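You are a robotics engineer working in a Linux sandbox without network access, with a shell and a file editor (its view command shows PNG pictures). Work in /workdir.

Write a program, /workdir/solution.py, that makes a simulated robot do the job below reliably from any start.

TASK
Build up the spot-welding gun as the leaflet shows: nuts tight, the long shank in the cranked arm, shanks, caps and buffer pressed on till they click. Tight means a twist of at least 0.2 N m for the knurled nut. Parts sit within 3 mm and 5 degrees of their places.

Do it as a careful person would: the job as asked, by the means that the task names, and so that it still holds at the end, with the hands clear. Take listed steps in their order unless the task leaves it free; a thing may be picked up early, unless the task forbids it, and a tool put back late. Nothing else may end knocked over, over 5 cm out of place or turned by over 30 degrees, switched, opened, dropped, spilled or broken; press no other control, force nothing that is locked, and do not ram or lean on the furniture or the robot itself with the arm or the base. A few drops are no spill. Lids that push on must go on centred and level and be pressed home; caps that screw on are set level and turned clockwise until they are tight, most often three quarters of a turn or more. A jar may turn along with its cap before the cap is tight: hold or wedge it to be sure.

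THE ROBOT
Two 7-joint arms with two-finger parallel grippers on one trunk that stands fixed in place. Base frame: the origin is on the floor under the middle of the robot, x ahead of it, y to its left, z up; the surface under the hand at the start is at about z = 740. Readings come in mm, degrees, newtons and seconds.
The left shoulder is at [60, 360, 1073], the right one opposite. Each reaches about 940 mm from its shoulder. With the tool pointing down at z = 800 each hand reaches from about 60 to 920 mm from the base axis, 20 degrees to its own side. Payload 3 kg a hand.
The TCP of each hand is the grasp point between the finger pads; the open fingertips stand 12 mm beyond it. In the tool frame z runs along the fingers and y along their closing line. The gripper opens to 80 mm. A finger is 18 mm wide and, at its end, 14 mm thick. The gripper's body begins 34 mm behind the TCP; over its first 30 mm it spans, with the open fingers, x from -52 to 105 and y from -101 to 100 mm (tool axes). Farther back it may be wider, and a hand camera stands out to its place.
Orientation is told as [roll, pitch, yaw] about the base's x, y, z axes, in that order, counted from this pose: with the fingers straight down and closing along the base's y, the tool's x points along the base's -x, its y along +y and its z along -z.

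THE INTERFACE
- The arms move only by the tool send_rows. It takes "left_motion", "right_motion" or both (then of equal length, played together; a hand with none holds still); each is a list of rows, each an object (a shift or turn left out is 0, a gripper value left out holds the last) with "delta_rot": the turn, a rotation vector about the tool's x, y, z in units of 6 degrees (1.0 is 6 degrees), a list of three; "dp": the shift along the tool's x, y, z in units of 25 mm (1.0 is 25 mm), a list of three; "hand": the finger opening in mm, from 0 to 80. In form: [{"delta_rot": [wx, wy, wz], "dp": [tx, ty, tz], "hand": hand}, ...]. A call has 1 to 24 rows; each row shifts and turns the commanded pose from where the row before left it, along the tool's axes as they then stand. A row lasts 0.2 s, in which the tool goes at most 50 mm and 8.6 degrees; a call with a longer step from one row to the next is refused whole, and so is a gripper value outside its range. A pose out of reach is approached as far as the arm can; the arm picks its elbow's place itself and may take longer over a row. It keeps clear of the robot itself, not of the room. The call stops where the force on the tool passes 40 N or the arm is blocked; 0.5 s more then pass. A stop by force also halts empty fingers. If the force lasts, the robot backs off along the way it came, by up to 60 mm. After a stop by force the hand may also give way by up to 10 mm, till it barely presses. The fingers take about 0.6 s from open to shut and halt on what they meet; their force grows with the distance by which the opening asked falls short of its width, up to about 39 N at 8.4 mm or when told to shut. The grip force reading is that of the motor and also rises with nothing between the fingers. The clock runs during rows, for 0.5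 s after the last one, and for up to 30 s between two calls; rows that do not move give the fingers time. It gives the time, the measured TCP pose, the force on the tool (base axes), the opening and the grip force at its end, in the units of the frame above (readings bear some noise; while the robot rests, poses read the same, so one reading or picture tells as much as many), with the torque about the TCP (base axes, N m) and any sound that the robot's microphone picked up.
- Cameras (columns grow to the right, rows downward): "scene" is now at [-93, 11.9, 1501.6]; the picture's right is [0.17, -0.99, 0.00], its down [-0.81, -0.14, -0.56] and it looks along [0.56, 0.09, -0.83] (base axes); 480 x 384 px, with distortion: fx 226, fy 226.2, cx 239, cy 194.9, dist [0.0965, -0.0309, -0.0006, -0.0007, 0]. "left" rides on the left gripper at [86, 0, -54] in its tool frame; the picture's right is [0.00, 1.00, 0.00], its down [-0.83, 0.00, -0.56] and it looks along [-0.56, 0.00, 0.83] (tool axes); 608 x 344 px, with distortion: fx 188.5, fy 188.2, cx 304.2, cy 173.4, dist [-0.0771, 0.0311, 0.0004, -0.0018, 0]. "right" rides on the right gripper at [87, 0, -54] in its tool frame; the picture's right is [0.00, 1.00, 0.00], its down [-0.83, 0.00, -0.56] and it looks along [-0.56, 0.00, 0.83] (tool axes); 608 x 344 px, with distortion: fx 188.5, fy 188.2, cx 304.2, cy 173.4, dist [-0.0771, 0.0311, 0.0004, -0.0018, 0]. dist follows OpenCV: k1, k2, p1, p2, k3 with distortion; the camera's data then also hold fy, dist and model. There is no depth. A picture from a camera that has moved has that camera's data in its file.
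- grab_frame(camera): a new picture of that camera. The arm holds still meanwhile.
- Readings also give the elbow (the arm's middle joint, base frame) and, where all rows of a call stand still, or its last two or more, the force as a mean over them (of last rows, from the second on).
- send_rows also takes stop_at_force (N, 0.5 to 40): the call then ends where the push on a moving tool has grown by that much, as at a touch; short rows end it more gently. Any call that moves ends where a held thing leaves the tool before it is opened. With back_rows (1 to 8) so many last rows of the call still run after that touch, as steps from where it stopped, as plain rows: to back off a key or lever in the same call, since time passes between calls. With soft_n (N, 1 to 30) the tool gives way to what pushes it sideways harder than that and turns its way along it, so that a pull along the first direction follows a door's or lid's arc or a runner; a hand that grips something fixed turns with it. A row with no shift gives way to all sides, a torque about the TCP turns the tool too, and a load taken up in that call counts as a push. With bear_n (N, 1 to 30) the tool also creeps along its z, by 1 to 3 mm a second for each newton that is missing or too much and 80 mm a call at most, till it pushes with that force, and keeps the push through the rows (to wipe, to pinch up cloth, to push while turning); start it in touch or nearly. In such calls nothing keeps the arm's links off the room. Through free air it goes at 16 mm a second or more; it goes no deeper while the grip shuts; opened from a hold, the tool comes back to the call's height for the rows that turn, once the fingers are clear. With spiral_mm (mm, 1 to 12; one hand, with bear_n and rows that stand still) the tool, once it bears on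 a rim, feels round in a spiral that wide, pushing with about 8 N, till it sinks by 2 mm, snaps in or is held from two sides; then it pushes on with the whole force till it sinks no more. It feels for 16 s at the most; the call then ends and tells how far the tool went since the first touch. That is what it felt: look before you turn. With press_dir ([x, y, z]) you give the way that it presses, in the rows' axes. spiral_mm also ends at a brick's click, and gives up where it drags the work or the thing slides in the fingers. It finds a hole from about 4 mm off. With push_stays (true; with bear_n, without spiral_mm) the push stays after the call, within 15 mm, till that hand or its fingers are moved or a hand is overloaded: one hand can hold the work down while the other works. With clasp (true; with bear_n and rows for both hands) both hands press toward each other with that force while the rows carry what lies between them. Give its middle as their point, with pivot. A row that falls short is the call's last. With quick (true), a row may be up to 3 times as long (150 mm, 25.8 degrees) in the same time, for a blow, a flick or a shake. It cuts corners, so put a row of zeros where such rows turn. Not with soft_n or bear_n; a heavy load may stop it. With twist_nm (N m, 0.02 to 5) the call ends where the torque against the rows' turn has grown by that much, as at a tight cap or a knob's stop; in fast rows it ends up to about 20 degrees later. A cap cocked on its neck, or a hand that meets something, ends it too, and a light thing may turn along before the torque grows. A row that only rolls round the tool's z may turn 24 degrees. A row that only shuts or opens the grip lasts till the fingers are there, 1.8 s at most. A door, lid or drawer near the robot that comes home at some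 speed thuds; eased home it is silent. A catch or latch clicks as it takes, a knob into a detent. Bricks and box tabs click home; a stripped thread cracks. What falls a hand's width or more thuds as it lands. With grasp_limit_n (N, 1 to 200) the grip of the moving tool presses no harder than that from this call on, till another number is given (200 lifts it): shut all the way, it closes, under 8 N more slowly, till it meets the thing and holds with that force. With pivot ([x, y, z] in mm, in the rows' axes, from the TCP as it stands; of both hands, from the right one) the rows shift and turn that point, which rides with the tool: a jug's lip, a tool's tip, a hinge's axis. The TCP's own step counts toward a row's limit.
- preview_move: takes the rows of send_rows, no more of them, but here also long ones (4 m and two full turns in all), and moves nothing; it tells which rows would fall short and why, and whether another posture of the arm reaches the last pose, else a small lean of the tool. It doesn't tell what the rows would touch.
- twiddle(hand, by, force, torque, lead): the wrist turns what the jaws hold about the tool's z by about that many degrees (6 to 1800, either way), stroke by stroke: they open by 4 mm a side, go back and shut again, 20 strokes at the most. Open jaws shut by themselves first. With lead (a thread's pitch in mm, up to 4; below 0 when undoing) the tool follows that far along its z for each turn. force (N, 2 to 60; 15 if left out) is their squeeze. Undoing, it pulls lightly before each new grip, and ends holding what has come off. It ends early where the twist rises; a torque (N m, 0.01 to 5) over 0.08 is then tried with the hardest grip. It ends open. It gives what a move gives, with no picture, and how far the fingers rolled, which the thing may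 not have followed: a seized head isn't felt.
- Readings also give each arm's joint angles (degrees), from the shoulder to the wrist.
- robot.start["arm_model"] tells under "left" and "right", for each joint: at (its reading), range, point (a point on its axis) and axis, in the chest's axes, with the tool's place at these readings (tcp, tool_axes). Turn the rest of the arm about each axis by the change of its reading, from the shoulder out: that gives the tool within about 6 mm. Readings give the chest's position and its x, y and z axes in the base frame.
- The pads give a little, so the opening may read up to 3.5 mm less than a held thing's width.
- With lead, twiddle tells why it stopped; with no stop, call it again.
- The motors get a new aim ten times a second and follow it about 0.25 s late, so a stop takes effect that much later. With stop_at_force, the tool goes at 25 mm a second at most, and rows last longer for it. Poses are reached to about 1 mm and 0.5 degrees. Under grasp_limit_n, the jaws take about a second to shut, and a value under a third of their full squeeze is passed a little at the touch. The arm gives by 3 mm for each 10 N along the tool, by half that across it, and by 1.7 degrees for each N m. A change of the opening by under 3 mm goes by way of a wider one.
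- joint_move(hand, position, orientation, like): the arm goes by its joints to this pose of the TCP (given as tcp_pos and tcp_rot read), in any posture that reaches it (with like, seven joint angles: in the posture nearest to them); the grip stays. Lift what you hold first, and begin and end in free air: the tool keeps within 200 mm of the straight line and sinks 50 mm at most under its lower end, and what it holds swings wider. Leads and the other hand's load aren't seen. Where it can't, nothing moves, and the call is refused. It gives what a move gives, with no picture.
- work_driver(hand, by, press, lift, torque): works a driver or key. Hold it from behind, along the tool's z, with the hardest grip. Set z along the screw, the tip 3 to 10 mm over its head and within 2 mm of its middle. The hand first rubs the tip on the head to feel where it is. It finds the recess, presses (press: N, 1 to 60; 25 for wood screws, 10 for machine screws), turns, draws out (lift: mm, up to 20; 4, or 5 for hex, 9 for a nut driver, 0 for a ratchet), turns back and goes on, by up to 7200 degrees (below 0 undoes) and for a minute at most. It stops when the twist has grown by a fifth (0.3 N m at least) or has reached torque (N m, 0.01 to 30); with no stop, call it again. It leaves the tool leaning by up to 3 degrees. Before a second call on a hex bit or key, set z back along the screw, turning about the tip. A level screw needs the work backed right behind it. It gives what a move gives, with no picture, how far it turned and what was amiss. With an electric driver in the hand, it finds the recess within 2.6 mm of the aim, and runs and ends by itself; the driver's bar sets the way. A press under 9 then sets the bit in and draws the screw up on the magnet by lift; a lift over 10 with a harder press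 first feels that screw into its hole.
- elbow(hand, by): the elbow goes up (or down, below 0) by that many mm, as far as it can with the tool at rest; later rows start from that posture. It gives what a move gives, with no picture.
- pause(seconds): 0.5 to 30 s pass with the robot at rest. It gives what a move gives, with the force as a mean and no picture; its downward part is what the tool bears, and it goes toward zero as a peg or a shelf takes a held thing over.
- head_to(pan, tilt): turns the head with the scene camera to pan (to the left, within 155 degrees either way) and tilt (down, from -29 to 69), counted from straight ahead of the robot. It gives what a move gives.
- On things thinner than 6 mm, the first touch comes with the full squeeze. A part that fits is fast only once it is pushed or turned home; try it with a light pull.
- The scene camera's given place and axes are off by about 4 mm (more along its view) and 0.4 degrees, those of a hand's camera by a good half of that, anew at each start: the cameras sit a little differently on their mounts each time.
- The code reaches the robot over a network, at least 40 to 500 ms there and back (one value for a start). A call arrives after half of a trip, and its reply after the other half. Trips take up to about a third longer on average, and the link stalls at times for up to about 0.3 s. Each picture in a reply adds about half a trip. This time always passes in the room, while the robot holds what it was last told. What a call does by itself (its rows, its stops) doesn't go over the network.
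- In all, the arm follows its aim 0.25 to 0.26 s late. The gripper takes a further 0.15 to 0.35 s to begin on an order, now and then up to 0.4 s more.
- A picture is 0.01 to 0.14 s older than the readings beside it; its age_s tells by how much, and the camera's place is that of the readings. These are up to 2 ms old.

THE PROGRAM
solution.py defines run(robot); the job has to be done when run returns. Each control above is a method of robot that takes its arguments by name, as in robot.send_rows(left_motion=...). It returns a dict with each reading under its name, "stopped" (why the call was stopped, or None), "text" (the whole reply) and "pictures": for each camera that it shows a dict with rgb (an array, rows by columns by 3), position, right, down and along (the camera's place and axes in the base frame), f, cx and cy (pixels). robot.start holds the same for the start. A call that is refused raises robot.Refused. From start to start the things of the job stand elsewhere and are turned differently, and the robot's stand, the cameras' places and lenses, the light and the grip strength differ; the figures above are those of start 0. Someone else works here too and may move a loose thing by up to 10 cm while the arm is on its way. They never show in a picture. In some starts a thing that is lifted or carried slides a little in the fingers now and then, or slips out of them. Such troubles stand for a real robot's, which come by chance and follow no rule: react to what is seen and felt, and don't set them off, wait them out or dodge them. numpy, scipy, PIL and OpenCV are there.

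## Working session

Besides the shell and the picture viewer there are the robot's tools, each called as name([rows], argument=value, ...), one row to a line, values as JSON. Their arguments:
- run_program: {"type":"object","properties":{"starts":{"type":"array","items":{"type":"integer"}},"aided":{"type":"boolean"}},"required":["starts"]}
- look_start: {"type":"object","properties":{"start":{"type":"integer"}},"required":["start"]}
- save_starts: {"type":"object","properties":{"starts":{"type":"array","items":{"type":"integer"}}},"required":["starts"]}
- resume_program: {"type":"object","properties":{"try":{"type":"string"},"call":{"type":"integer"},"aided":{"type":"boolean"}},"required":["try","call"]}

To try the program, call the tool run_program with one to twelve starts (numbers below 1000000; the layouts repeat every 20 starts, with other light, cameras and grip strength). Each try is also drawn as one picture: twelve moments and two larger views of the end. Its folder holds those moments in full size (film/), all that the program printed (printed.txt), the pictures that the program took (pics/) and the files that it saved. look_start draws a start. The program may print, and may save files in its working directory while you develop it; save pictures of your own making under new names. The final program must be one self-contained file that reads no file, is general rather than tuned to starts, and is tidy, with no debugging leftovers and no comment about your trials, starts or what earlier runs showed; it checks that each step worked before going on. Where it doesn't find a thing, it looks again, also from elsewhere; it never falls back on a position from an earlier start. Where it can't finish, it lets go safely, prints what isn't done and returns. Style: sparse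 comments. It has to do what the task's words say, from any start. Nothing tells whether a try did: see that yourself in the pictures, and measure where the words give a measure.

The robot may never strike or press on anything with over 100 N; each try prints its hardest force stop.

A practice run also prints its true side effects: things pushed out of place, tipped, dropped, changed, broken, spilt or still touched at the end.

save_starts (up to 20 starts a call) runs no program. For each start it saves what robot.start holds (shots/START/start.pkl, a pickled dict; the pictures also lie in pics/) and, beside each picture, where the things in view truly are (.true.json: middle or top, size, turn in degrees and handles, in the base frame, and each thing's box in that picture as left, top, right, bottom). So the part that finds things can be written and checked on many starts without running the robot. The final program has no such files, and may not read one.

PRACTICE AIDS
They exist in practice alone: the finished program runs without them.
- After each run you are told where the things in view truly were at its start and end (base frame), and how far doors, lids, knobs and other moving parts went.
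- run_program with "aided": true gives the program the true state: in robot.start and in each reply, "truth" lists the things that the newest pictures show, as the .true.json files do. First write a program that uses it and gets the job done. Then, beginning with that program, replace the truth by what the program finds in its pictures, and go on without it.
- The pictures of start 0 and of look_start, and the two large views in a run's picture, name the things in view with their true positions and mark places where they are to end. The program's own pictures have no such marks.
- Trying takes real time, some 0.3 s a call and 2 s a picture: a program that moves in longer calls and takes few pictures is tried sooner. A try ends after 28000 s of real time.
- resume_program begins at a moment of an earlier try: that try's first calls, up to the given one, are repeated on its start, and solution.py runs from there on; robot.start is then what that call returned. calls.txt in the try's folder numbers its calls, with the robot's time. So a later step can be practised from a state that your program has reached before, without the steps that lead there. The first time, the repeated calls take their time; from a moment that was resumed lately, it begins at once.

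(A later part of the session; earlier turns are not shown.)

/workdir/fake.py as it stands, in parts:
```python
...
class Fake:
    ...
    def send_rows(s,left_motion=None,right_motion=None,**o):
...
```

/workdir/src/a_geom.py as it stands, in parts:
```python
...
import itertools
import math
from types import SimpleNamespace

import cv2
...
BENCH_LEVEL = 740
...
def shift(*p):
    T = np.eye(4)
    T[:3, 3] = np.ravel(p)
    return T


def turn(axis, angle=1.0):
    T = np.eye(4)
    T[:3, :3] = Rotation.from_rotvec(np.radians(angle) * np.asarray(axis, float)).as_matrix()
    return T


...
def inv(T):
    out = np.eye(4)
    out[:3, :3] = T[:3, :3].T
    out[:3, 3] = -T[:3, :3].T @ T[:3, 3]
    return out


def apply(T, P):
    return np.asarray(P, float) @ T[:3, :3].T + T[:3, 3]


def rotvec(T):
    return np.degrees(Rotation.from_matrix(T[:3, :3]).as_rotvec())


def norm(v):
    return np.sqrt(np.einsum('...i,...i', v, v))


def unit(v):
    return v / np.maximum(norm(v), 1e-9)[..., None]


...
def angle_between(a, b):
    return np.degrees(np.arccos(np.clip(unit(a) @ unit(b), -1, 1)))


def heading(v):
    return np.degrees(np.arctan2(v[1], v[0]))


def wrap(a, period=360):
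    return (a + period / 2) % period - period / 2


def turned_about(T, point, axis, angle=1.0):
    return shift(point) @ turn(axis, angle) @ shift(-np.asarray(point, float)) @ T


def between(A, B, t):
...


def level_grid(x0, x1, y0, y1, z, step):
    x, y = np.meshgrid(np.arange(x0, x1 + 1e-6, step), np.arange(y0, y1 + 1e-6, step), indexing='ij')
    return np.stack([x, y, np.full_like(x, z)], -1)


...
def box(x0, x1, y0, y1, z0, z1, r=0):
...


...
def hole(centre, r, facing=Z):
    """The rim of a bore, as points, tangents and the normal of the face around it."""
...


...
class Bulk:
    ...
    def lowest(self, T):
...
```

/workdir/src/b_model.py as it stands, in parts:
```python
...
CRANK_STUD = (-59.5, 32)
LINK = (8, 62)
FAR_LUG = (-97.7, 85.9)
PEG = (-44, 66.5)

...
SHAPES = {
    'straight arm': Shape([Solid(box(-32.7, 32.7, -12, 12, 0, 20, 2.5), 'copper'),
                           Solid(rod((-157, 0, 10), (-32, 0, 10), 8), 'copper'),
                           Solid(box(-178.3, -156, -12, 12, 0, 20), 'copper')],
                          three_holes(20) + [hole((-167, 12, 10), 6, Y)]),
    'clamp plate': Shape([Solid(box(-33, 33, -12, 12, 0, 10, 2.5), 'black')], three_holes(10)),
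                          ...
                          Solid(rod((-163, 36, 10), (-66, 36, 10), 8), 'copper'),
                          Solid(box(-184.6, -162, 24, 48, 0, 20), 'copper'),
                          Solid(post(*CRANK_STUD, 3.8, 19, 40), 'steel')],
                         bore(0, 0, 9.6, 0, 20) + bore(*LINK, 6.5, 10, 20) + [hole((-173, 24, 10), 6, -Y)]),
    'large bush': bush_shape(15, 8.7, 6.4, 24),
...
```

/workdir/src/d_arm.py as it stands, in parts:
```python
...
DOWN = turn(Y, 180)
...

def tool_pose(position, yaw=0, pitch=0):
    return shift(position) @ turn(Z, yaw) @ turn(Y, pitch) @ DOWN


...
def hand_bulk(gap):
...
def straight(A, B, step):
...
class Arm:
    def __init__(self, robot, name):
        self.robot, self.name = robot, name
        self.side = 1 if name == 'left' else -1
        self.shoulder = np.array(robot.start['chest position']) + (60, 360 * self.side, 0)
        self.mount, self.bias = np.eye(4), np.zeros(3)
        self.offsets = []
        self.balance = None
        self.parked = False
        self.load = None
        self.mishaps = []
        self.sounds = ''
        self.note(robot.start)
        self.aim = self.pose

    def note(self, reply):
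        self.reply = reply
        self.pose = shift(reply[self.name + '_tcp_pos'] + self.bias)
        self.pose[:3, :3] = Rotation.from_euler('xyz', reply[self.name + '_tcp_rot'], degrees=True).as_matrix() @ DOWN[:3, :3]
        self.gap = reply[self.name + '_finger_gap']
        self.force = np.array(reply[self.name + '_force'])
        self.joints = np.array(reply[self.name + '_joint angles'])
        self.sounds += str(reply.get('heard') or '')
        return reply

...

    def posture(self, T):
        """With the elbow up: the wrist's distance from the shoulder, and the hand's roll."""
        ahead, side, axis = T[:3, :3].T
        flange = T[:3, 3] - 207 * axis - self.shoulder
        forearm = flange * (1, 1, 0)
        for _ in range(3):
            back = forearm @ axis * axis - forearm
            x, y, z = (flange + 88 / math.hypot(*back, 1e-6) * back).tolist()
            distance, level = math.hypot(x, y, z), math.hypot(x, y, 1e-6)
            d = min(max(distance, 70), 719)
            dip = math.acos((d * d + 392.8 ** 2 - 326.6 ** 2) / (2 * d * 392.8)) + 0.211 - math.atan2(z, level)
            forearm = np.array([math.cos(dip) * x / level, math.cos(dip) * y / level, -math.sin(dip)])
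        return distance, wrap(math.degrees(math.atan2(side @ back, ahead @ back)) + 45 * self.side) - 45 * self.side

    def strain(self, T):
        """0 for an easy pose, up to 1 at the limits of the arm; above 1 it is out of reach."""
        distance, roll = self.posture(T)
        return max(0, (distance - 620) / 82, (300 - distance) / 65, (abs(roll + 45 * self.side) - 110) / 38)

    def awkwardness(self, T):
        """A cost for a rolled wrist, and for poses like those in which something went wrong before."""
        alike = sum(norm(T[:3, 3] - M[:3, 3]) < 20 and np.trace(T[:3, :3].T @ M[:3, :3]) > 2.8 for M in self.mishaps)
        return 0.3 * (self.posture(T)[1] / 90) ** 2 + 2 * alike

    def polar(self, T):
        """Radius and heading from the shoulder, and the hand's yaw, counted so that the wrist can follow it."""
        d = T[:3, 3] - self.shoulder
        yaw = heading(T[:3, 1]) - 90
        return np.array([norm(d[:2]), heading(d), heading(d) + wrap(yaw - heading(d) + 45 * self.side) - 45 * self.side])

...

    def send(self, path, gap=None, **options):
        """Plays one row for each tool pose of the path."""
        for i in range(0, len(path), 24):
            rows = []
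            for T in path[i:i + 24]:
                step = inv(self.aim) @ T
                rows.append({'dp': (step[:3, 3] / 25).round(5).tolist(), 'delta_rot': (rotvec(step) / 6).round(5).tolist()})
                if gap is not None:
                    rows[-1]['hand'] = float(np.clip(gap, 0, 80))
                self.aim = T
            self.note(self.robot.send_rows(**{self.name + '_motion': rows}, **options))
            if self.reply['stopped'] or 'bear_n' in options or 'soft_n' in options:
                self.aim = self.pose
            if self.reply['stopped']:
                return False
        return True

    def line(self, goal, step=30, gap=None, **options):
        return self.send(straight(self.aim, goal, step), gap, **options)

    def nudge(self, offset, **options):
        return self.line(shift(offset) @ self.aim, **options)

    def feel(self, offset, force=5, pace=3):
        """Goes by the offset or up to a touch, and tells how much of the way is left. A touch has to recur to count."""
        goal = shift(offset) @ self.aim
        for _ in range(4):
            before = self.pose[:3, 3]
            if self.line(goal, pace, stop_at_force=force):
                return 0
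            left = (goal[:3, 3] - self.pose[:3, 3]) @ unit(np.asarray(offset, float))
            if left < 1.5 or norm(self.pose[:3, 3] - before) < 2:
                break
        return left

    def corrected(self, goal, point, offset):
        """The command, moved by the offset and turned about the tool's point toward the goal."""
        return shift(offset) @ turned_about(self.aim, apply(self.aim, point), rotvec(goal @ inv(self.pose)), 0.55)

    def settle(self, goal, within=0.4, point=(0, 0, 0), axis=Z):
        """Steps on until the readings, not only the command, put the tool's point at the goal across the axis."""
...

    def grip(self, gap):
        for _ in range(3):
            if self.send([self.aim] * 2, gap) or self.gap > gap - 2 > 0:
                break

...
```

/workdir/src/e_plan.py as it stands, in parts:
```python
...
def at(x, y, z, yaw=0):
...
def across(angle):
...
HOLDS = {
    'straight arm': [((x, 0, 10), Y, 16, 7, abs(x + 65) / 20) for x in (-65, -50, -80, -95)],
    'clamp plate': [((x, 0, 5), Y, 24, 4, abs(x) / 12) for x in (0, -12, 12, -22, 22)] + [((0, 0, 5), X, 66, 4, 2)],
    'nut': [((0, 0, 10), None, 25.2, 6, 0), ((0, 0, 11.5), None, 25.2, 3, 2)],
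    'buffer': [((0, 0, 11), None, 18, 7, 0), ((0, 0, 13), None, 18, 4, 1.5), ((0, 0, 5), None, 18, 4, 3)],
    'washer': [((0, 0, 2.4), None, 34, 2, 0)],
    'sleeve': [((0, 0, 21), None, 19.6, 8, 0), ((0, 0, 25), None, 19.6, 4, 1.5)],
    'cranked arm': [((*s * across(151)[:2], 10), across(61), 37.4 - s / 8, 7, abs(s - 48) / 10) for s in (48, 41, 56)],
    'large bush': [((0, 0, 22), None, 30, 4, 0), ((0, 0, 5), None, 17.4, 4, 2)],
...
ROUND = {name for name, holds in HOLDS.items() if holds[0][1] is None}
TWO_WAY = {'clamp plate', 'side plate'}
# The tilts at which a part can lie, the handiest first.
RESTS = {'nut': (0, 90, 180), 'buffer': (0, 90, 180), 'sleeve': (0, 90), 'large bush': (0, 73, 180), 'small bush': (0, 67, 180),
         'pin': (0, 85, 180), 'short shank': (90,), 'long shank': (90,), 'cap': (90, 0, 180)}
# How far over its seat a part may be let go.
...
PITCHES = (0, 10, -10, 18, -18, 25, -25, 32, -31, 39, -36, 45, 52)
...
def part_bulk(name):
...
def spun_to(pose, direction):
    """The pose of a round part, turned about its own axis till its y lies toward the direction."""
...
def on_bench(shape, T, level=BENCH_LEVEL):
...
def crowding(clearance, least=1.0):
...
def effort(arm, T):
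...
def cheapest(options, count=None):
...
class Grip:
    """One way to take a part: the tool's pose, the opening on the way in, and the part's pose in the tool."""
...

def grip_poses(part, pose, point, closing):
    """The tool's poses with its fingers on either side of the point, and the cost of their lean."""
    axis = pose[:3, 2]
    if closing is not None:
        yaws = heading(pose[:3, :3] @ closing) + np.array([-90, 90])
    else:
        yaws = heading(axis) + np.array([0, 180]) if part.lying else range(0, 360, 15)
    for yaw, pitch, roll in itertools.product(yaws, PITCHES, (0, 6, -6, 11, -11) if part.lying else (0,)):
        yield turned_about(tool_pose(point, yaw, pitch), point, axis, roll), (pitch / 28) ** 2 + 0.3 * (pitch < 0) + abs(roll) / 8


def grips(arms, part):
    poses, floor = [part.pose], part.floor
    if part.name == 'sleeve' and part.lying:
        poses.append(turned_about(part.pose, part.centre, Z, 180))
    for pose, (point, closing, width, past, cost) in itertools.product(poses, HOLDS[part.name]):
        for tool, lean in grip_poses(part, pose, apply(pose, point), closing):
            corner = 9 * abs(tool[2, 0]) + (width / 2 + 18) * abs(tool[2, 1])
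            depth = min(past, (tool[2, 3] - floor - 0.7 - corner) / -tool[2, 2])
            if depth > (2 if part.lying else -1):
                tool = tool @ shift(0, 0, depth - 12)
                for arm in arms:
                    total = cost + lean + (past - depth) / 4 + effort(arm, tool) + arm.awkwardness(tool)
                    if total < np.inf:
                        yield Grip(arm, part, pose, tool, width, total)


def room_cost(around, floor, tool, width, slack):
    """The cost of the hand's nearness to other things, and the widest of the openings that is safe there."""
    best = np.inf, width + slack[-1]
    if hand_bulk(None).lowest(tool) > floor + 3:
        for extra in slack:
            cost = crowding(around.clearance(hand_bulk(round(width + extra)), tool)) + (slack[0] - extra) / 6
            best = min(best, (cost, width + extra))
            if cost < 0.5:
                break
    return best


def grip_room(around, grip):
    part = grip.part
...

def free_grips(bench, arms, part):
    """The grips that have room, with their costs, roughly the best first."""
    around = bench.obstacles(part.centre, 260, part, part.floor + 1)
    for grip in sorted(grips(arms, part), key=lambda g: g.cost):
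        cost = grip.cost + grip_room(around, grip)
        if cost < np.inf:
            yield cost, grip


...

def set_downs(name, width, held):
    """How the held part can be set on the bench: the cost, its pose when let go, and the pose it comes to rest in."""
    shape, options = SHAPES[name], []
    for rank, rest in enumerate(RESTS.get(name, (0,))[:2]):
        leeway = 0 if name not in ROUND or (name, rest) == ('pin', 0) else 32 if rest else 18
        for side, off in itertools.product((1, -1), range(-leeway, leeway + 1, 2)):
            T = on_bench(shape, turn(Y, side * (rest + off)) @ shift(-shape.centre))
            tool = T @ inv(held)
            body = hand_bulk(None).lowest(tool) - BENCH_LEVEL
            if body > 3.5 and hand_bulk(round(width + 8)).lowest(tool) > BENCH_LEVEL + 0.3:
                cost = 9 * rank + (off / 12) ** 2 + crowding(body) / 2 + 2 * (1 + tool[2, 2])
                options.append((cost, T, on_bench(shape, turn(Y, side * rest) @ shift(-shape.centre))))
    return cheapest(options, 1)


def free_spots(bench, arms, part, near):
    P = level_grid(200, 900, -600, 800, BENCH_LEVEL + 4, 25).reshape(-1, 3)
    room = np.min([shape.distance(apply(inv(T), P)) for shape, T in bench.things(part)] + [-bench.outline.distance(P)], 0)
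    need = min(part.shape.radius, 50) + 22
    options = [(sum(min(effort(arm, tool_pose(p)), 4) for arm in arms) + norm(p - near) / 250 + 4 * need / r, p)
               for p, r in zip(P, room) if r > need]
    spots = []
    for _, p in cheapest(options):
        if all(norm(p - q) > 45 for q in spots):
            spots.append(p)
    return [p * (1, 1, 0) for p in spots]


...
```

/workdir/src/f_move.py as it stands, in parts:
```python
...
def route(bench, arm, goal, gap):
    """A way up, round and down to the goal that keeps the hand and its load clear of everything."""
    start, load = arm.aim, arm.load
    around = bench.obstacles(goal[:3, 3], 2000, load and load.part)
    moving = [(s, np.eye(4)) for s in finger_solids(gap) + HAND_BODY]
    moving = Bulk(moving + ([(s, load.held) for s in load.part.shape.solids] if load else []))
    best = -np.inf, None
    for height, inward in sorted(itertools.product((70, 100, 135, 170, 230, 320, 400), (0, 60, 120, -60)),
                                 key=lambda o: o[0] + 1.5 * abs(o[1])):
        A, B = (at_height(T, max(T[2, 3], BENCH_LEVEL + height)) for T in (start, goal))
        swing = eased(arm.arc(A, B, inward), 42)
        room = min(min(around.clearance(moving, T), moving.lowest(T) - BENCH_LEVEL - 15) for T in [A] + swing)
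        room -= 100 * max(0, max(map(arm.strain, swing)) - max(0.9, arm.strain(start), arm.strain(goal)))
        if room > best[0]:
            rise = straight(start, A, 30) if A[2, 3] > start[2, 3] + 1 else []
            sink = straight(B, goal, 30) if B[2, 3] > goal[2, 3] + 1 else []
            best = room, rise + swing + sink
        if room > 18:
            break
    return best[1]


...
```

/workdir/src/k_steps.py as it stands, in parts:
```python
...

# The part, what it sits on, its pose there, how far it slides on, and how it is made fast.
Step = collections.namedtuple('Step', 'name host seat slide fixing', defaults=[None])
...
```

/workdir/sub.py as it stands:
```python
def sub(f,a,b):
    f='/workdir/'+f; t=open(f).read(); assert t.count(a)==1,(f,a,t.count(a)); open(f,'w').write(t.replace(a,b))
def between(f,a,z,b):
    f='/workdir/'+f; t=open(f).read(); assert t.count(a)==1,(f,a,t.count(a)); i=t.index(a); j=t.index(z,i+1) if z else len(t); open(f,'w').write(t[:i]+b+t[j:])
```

View /workdir/v/a.png

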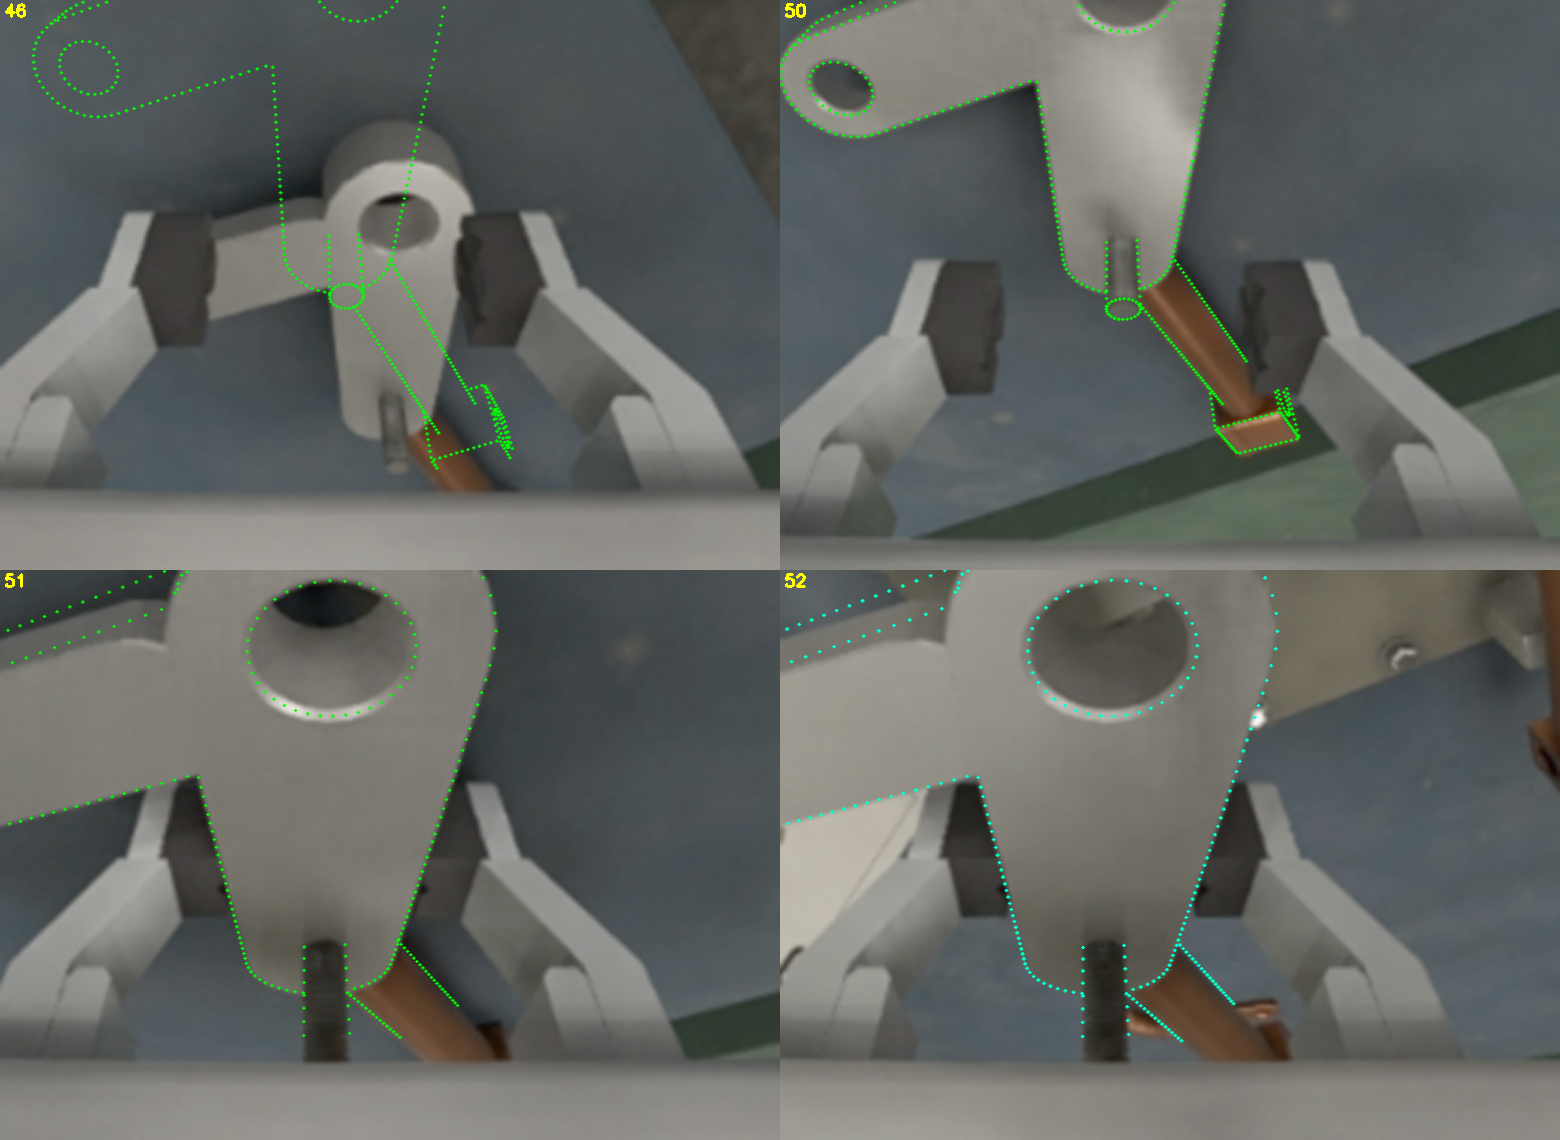

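```bash
cd /workdir && mkdir -p bak/src012 && cp src/*.py bak/src012/ && cat > /tmp/e1.py <<'EOF'
import sys; sys.path.insert(0,'/workdir')
from sub import *
sub('src/b_model.py','PEG = (-44, 66.5)','PEG = (-44, 67)')
sub('src/b_model.py','box(-178.3, -156, -12, 12, 0, 20)','box(-180, -156.4, -12, 12, 0, 20)')
sub('src/b_model.py','hole((-167, 12, 10), 6, Y)','hole((-168.2, 12, 10), 6, Y)')
sub('src/b_model.py','box(-184.6, -162, 24, 48, 0, 20)','box(-186, -162.4, 24, 48, 0, 20)')
sub('src/b_model.py','hole((-173, 24, 10), 6, -Y)','hole((-174.2, 24, 10), 6, -Y)')

A='src/d_arm.py'
sub(A,'''def tool_pose(position, yaw=0, pitch=0):
    return shift(position) @ turn(Z, yaw) @ turn(Y, pitch) @ DOWN''','''def tool_pose(position, yaw=0, pitch=0, roll=0):
    return shift(position) @ turn(Z, yaw) @ turn(X, roll) @ turn(Y, pitch) @ DOWN''')
sub(A,"self.sounds = ''\n        self.note","self.sounds = []\n        self.note")
sub(A,"self.sounds += str(reply.get('heard') or '')","self.sounds += re.findall('snap|pop', str(reply.get('heard')))")
sub('src/a_geom.py','import math\n','import math\nimport re\n')
between(A,'    def posture(self, T):','    def polar(self, T):','''    def posture(self, T):
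        """With the elbow up: the wrist's distance from the shoulder, its level part, and the hand's bend and roll."""
        ahead, side, axis = T[:3, :3].T
        flange = T[:3, 3] - 207 * axis - self.shoulder
        forearm, rounds = flange * (1, 1, 0), []
        for _ in range(3):
            back = forearm @ axis * axis - forearm
            back /= math.hypot(*back, 1e-6)
            x, y, z = (flange + 88 * back).tolist()
            distance, level = math.hypot(x, y, z), math.hypot(x, y, 1e-6)
            d = min(max(distance, 70), 719)
            dip = math.acos((d * d + 392.8 ** 2 - 326.6 ** 2) / (2 * d * 392.8)) + 0.211 - math.atan2(z, level)
            forearm = np.array([math.cos(dip) * x / level, math.cos(dip) * y / level, -math.sin(dip)])
            rounds.append((level, math.degrees(-forearm @ back)))
        return distance, *rounds[0], wrap(math.degrees(math.atan2(side @ back, ahead @ back)) + 45 * self.side) - 45 * self.side

    def strain(self, T):
        """0 for an easy pose, up to 1 at the limits of the arm; above 1 it is out of reach."""
        distance, level, bend, roll = self.posture(T)
        return max(0, (distance - 620) / 82, (290 - level) / 72, (8 - bend) / 22, (abs(roll + 45 * self.side) - 110) / 38)

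    def awkwardness(self, T):
        """A cost for a rolled wrist, and for poses like those in which something went wrong before."""
        alike = sum(norm(T[:3, 3] - M[:3, 3]) < 20 and np.trace(T[:3, :3].T @ M[:3, :3]) > 2.8 for M in self.mishaps)
        return 0.3 * (self.posture(T)[3] / 90) ** 2 + 3 * alike

''')
between(A,'    def send(self, path','    def grip(self, gap):','''    def send(self, path, gap=None, **options):
        """Plays one row for each tool pose of the path, and tells whether the hand followed to the end."""
        for i in range(0, len(path), 24):
            rows = []
            for T in path[i:i + 24]:
                step = inv(self.aim) @ T
                rows.append({'dp': (step[:3, 3] / 25).round(5).tolist(), 'delta_rot': (rotvec(step) / 6).round(5).tolist()})
                if gap is not None:
                    rows[-1]['hand'] = float(np.clip(gap, 0, 80))
                self.aim = T
            self.note(self.robot.send_rows(**{self.name + '_motion': rows}, **options))
            if self.reply['stopped'] or apart(self.aim, self.pose) > 16:
                self.aim = self.pose
                return False
        # Rows are relative, so the reckoned command has to be kept near the readings.
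        if 'twist_nm' not in options:
            self.aim = between(self.aim, self.pose, 1 if apart(self.aim, self.pose) > 5 else 0.35)
        return True

    def line(self, goal, step=30, gap=None, **options):
        return self.send(straight(self.aim, goal, step), gap, **options)

    def nudge(self, offset, **options):
        return self.line(shift(offset) @ self.aim, **options)

    def inch(self, *offsets):
        """Makes a short step for each offset, rests, and gives the mean force at rest."""
        path = [shift(offset) @ self.aim for offset in np.cumsum(offsets or [0 * Z], 0)]
        self.send(path + 2 * path[-1:])
        return self.force

    def ease(self, rest, within=2):
        """Gives way till the force is about what it was at rest."""
        for _ in range(6):
            if norm(self.force - rest) > within:
                self.inch(np.clip(0.17 * (self.force - rest), -3, 3))

    def feel(self, offset, force=5, pace=3):
        """Goes by the offset or up to a touch, and tells how much of the way is left. A touch has to recur to count."""
        goal = shift(offset) @ self.aim
        for _ in range(4):
            before = self.pose[:3, 3]
            if self.line(goal, pace, stop_at_force=force):
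                return 0
            left = (goal[:3, 3] - self.pose[:3, 3]) @ unit(np.asarray(offset, float))
            if left < 1.5 or norm(self.pose[:3, 3] - before) < 2:
                break
        return left

    def settle(self, goal, within=0.4, point=(0, 0, 0), axis=Z):
        """Steps on until the readings, not only the command, put the tool's point at the goal across the axis."""
        for _ in range(6):
            error, angle = apply(goal, point) - apply(self.pose, point), rotvec(goal @ inv(self.pose))
            if norm(error - 0.7 * (error @ axis) * axis) < within and norm(angle) < within:
                break
            self.line(shift(0.7 * error) @ turned_about(self.aim, apply(self.aim, point), angle, 0.7))

''')
sub('src/a_geom.py','''def level_grid(''','''def apart(A, B):
    """How far two poses differ, with a degree counted as 2 mm."""
    return norm((A - B)[:3, 3]) + 2 * norm(rotvec(inv(A) @ B))


def level_grid(''')

E='src/e_plan.py'
sub(E,"[((x, 0, 10), Y, 16, 7, abs(x + 65) / 20) for x in (-65, -50, -80, -95)]","[((x, 0, 10), Y, 16, 7, abs(x + 63) / 6) for x in (-63, -53, -73, -85)]")
sub(E,"abs(s - 48) / 10) for s in (48, 41, 56)]","abs(s - 63) / 6) for s in (63, 56, 48)]")
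sub(E,"TWO_WAY = {'clamp plate', 'side plate'}\n","TWO_WAY = {'clamp plate', 'side plate'}\n# These tip in the fingers unless the hand stands square over them.\nHEAVY = {'straight arm', 'cranked arm', 'shunt'}\n")
sub(E,"'pin': (0, 85, 180)","'pin': (0, 79, 180)")
sub(E,"'cap': (90, 0, 180)}","'cap': (90, 0, 180), 'clamp plate': (0, 90)}")
between(E,'def grip_poses(','def free_grips(','''def grip_poses(part, pose, point, closing):
    """The tool's poses with its fingers on either side of the point, and the cost of their lean."""
    if closing is None:
        level = spun_to(pose, np.cross(Z, pose[:3, 2] + 1e-3 * X))
        spins = [half + s for half in (0, 180) for s in (0, 6, -6, 11, -11, 17, -17)] if part.lying else range(0, 360, 15)
        lines = [level[:3, :3] @ across(90 + spin) for spin in spins]
    else:
        lines = [side * pose[:3, :3] @ closing for side in (1, -1)]
    for line, pitch in itertools.product(lines, PITCHES):
        roll = np.degrees(np.arcsin(np.clip(line[2], -1, 1)))
        if abs(roll) < 35:
            tool = tool_pose(point, heading(line) - 90, pitch, roll)
            skew = angle_between(tool[:3, 2], -pose[:3, 2]) * (part.name in HEAVY)
            yield tool, (pitch / 28) ** 2 + 0.3 * (pitch < 0) + abs(roll) / 8 + min(skew / 3, 4)


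def grips(arms, part):
    poses, floor = [part.pose], part.floor
    if part.name == 'sleeve' and part.lying:
        poses.append(turned_about(part.pose, part.centre, Z, 180))
    for pose, (point, closing, width, past, cost) in itertools.product(poses, HOLDS[part.name]):
        for tool, lean in grip_poses(part, pose, apply(pose, point), closing):
            corner = 9 * abs(tool[2, 0]) + (width / 2 + 18) * abs(tool[2, 1])
            depth = min(past, (tool[2, 3] - floor - 0.7 - corner) / -tool[2, 2])
            if depth > (2 if part.lying else -1):
                tool = tool @ shift(0, 0, depth - 12)
                for arm in arms:
                    total = cost + lean + (past - depth) / 4 + effort(arm, tool) + arm.awkwardness(tool)
                    if total < np.inf:
                        yield Grip(arm, part, pose, tool, width, total)


def room_cost(around, floor, tool, width, slack):
    """The cost of the hand's nearness to other things there and on the way down, and the widest safe opening."""
    best = np.inf, width + slack[-1]
    if hand_bulk(None).lowest(tool) > floor + 3:
        for extra in slack:
            hand, clearance = hand_bulk(round(width + extra)), 25
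            for height in (0, 12, 26, 45):
                if clearance >= 1:
                    clearance = min(clearance, around.clearance(hand, shift(0, 0, height) @ tool))
            cost = crowding(clearance) + (slack[0] - extra) / 6
            best = min(best, (cost, width + extra))
            if cost < 0.5:
                break
    return best


def grip_room(around, grip):
    part = grip.part
    if hand_bulk(round(grip.width + 2) if part.name in ROUND else None).clearance(part_bulk(part.name), grip.held) < 0.3:
        return np.inf
    cost, grip.opening = room_cost(around, part.floor, grip.tool, grip.width, (14, 9, 5))
    return cost


''')
between(E,'def set_downs(','def free_spots(','''LEANS = np.array([tool_pose((0, 0, 0), 0, pitch, roll) for pitch in range(-60, 61, 2) for roll in range(-24, 25, 6)])


def set_downs(name, width, held):
    """How the held part can be set on the bench: the cost, its pose when let go, and the pose it comes to rest in."""
    shape, poses, options = SHAPES[name], LEANS @ held, []
    up = poses[:, 2, :3]
    rests = [(0, 0), (0, 180)] if name in TWO_WAY | {'washer', 'sleeve'} else [(0, RESTS.get(name, (0,))[0])]
    for rank, rest in rests + [(1, rest) for rest in RESTS.get(name, ())[1:2]]:
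        leeway = 2 if (name, rest) == ('pin', 0) else 32 if rest % 180 or name == 'washer' else 18
        side = unit(up * (1, 1, 0) if name in ROUND else up * Y)
        wanted = np.sin(np.radians(rest)) * side + np.cos(np.radians(rest)) * Z
        off = np.degrees(np.arccos(np.clip((up * wanted).sum(1), -1, 1)))
        costs = 9 * rank + (off / 12) ** 2 + 2 * (1 + LEANS[:, 2, 2]) + 3 * abs(LEANS[:, 2, 1])
        for k in sorted(np.flatnonzero(off <= leeway), key=costs.__getitem__):
            if options and costs[k] > options[0][0]:
                break
            T = on_bench(shape, poses[k] @ shift(-shape.centre))
            T = shift(*-apply(T, shape.centre)[:2], 0) @ T
            body = hand_bulk(None).lowest(T @ inv(held)) - BENCH_LEVEL
            if body > 3.5 and hand_bulk(round(width + 8)).lowest(T @ inv(held)) > BENCH_LEVEL + 0.3:
                fallen = turned_about(T, apply(T, shape.centre), unit(np.cross(T[:3, :3] @ wanted[k], Z)), off[k])
                options = cheapest(options + [(costs[k] + crowding(body) / 2, T, on_bench(shape, fallen))], 1)
    return options


''')
sub(E,"T = on_bench(shape, poses[k] @ shift(-shape.centre))\n            T = shift(*-apply(T, shape.centre)[:2], 0) @ T","T = on_bench(shape, shift(-apply(poses[k], shape.centre)) @ poses[k])")

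F='src/f_move.py'
sub(F,"        room -= 100 * max(0, max(map(arm.strain, swing)) - max(0.9, arm.strain(start), arm.strain(goal)))","        room -= 100 * max(0, max(map(arm.strain, swing)) - max(0.9, arm.strain(start), arm.strain(goal)))")

K='src/k_steps.py'
between(K,'# The part, what it sits on','KIT = ','''# The part, what it sits on, its pose there, the heights over that seat at which it has to find a hole or a stud,
# and how it is made fast.
Step = collections.namedtuple('Step', 'name host seat gates fixing', defaults=[None])
FIXED_SOCKET = shift(-168.2, -3.3, 10) @ turn(X, -90)
MOVING_SOCKET = shift(-174.2, 39.3, 10) @ turn(X, 90)
STEPS = [
    Step('straight arm', 'gun', at(-6, -100, 35), (46, 31)),
    Step('clamp plate', 'gun', at(-6, -100, 55), (26, 11)),
    Step('nut', 'gun', at(-6, -100, 65), (16,), 'screw'),
    Step('buffer', 'gun', at(*PEG, 34.5), (13,), 'click'),
    Step('washer', 'gun', at(0, 0, 30), (56, 41)),
    Step('sleeve', 'gun', at(64, 0, 30), (56, 41)),
    Step('cranked arm', 'gun', at(0, 0, 35), (51, 36)),
    Step('large bush', 'gun', at(0, 0, 35), (51, 36, 20)),
    Step('small bush', 'cranked arm', at(*LINK, 10), (10,)),
    Step('pin', 'cranked arm', at(*LINK, -4), (28, 13.3)),
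    Step('side plate', 'gun', at(32, 0, 60), (26, 11)),
    Step('nut', 'gun', at(0, 0, 70), (16,), 'screw'),
    Step('nut', 'gun', at(64, 0, 70), (16,), 'screw'),
    Step('shunt', 'cranked arm', at(38, -54, 20), (20,)),
    Step('nut', 'gun', at(38, -54, 59.2), (16,), 'screw'),
    Step('nut', 'cranked arm', at(*CRANK_STUD, 24.2), (16,), 'screw'),
    Step('short shank', 'straight arm', FIXED_SOCKET, (15.3,), 'click'),
    Step('long shank', 'cranked arm', MOVING_SOCKET, (15.3,), 'click'),
    Step('cap', 'straight arm', FIXED_SOCKET @ shift(0, 0, 29.9), (7.5,), 'click'),
    Step('cap', 'cranked arm', MOVING_SOCKET @ shift(0, 0, 43.9), (7.5,), 'click'),
]
''')
EOF
python /tmp/e1.py && cat lay.py | head -40
```

```text
from tr import *
FIX=pickle.load(open('fix.pkl','rb'))
def fake_arms(s):
    class Fake: start=pickle.load(open(f'shots/{s%20}/start.pkl','rb')); Refused=Exception
    return Arm(Fake,'left'),Arm(Fake,'right')
def layout(s):
    L,R=fake_arms(s); g,tr,lf=FIX[s]
    G=at(496+50*round((g[0,3]-496)/50),90+50*round((g[1,3]-93)/50),740,-90); d=shift(G[:3,3]-g[:3,3])
    b=Bench(G,d@tr,d@lf); b.parts=[Part(n,T) for n,T in truth(s)]
    for p in b.parts:
        if abs(p.pose[2,2])<0.99: p.pose=shift(0,0,740-p.floor)@p.pose
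        if p.name=='washer': b.tray=shift(p.pose[:3,3]*(1,1,0)-apply(b.tray,(-67,66,0))*(1,1,0))@b.tray
    for n,x,y,k in (('short shank',-72.5,-82.4,-1),('long shank',-25,-31,1),('cap',24,-70.3,-1),('cap',71.5,-50,1)):
        b.parts.append(Part(n,b.tray@shift(x,y,16.3)@turn(X,90*k)))
    return b,L,R
```

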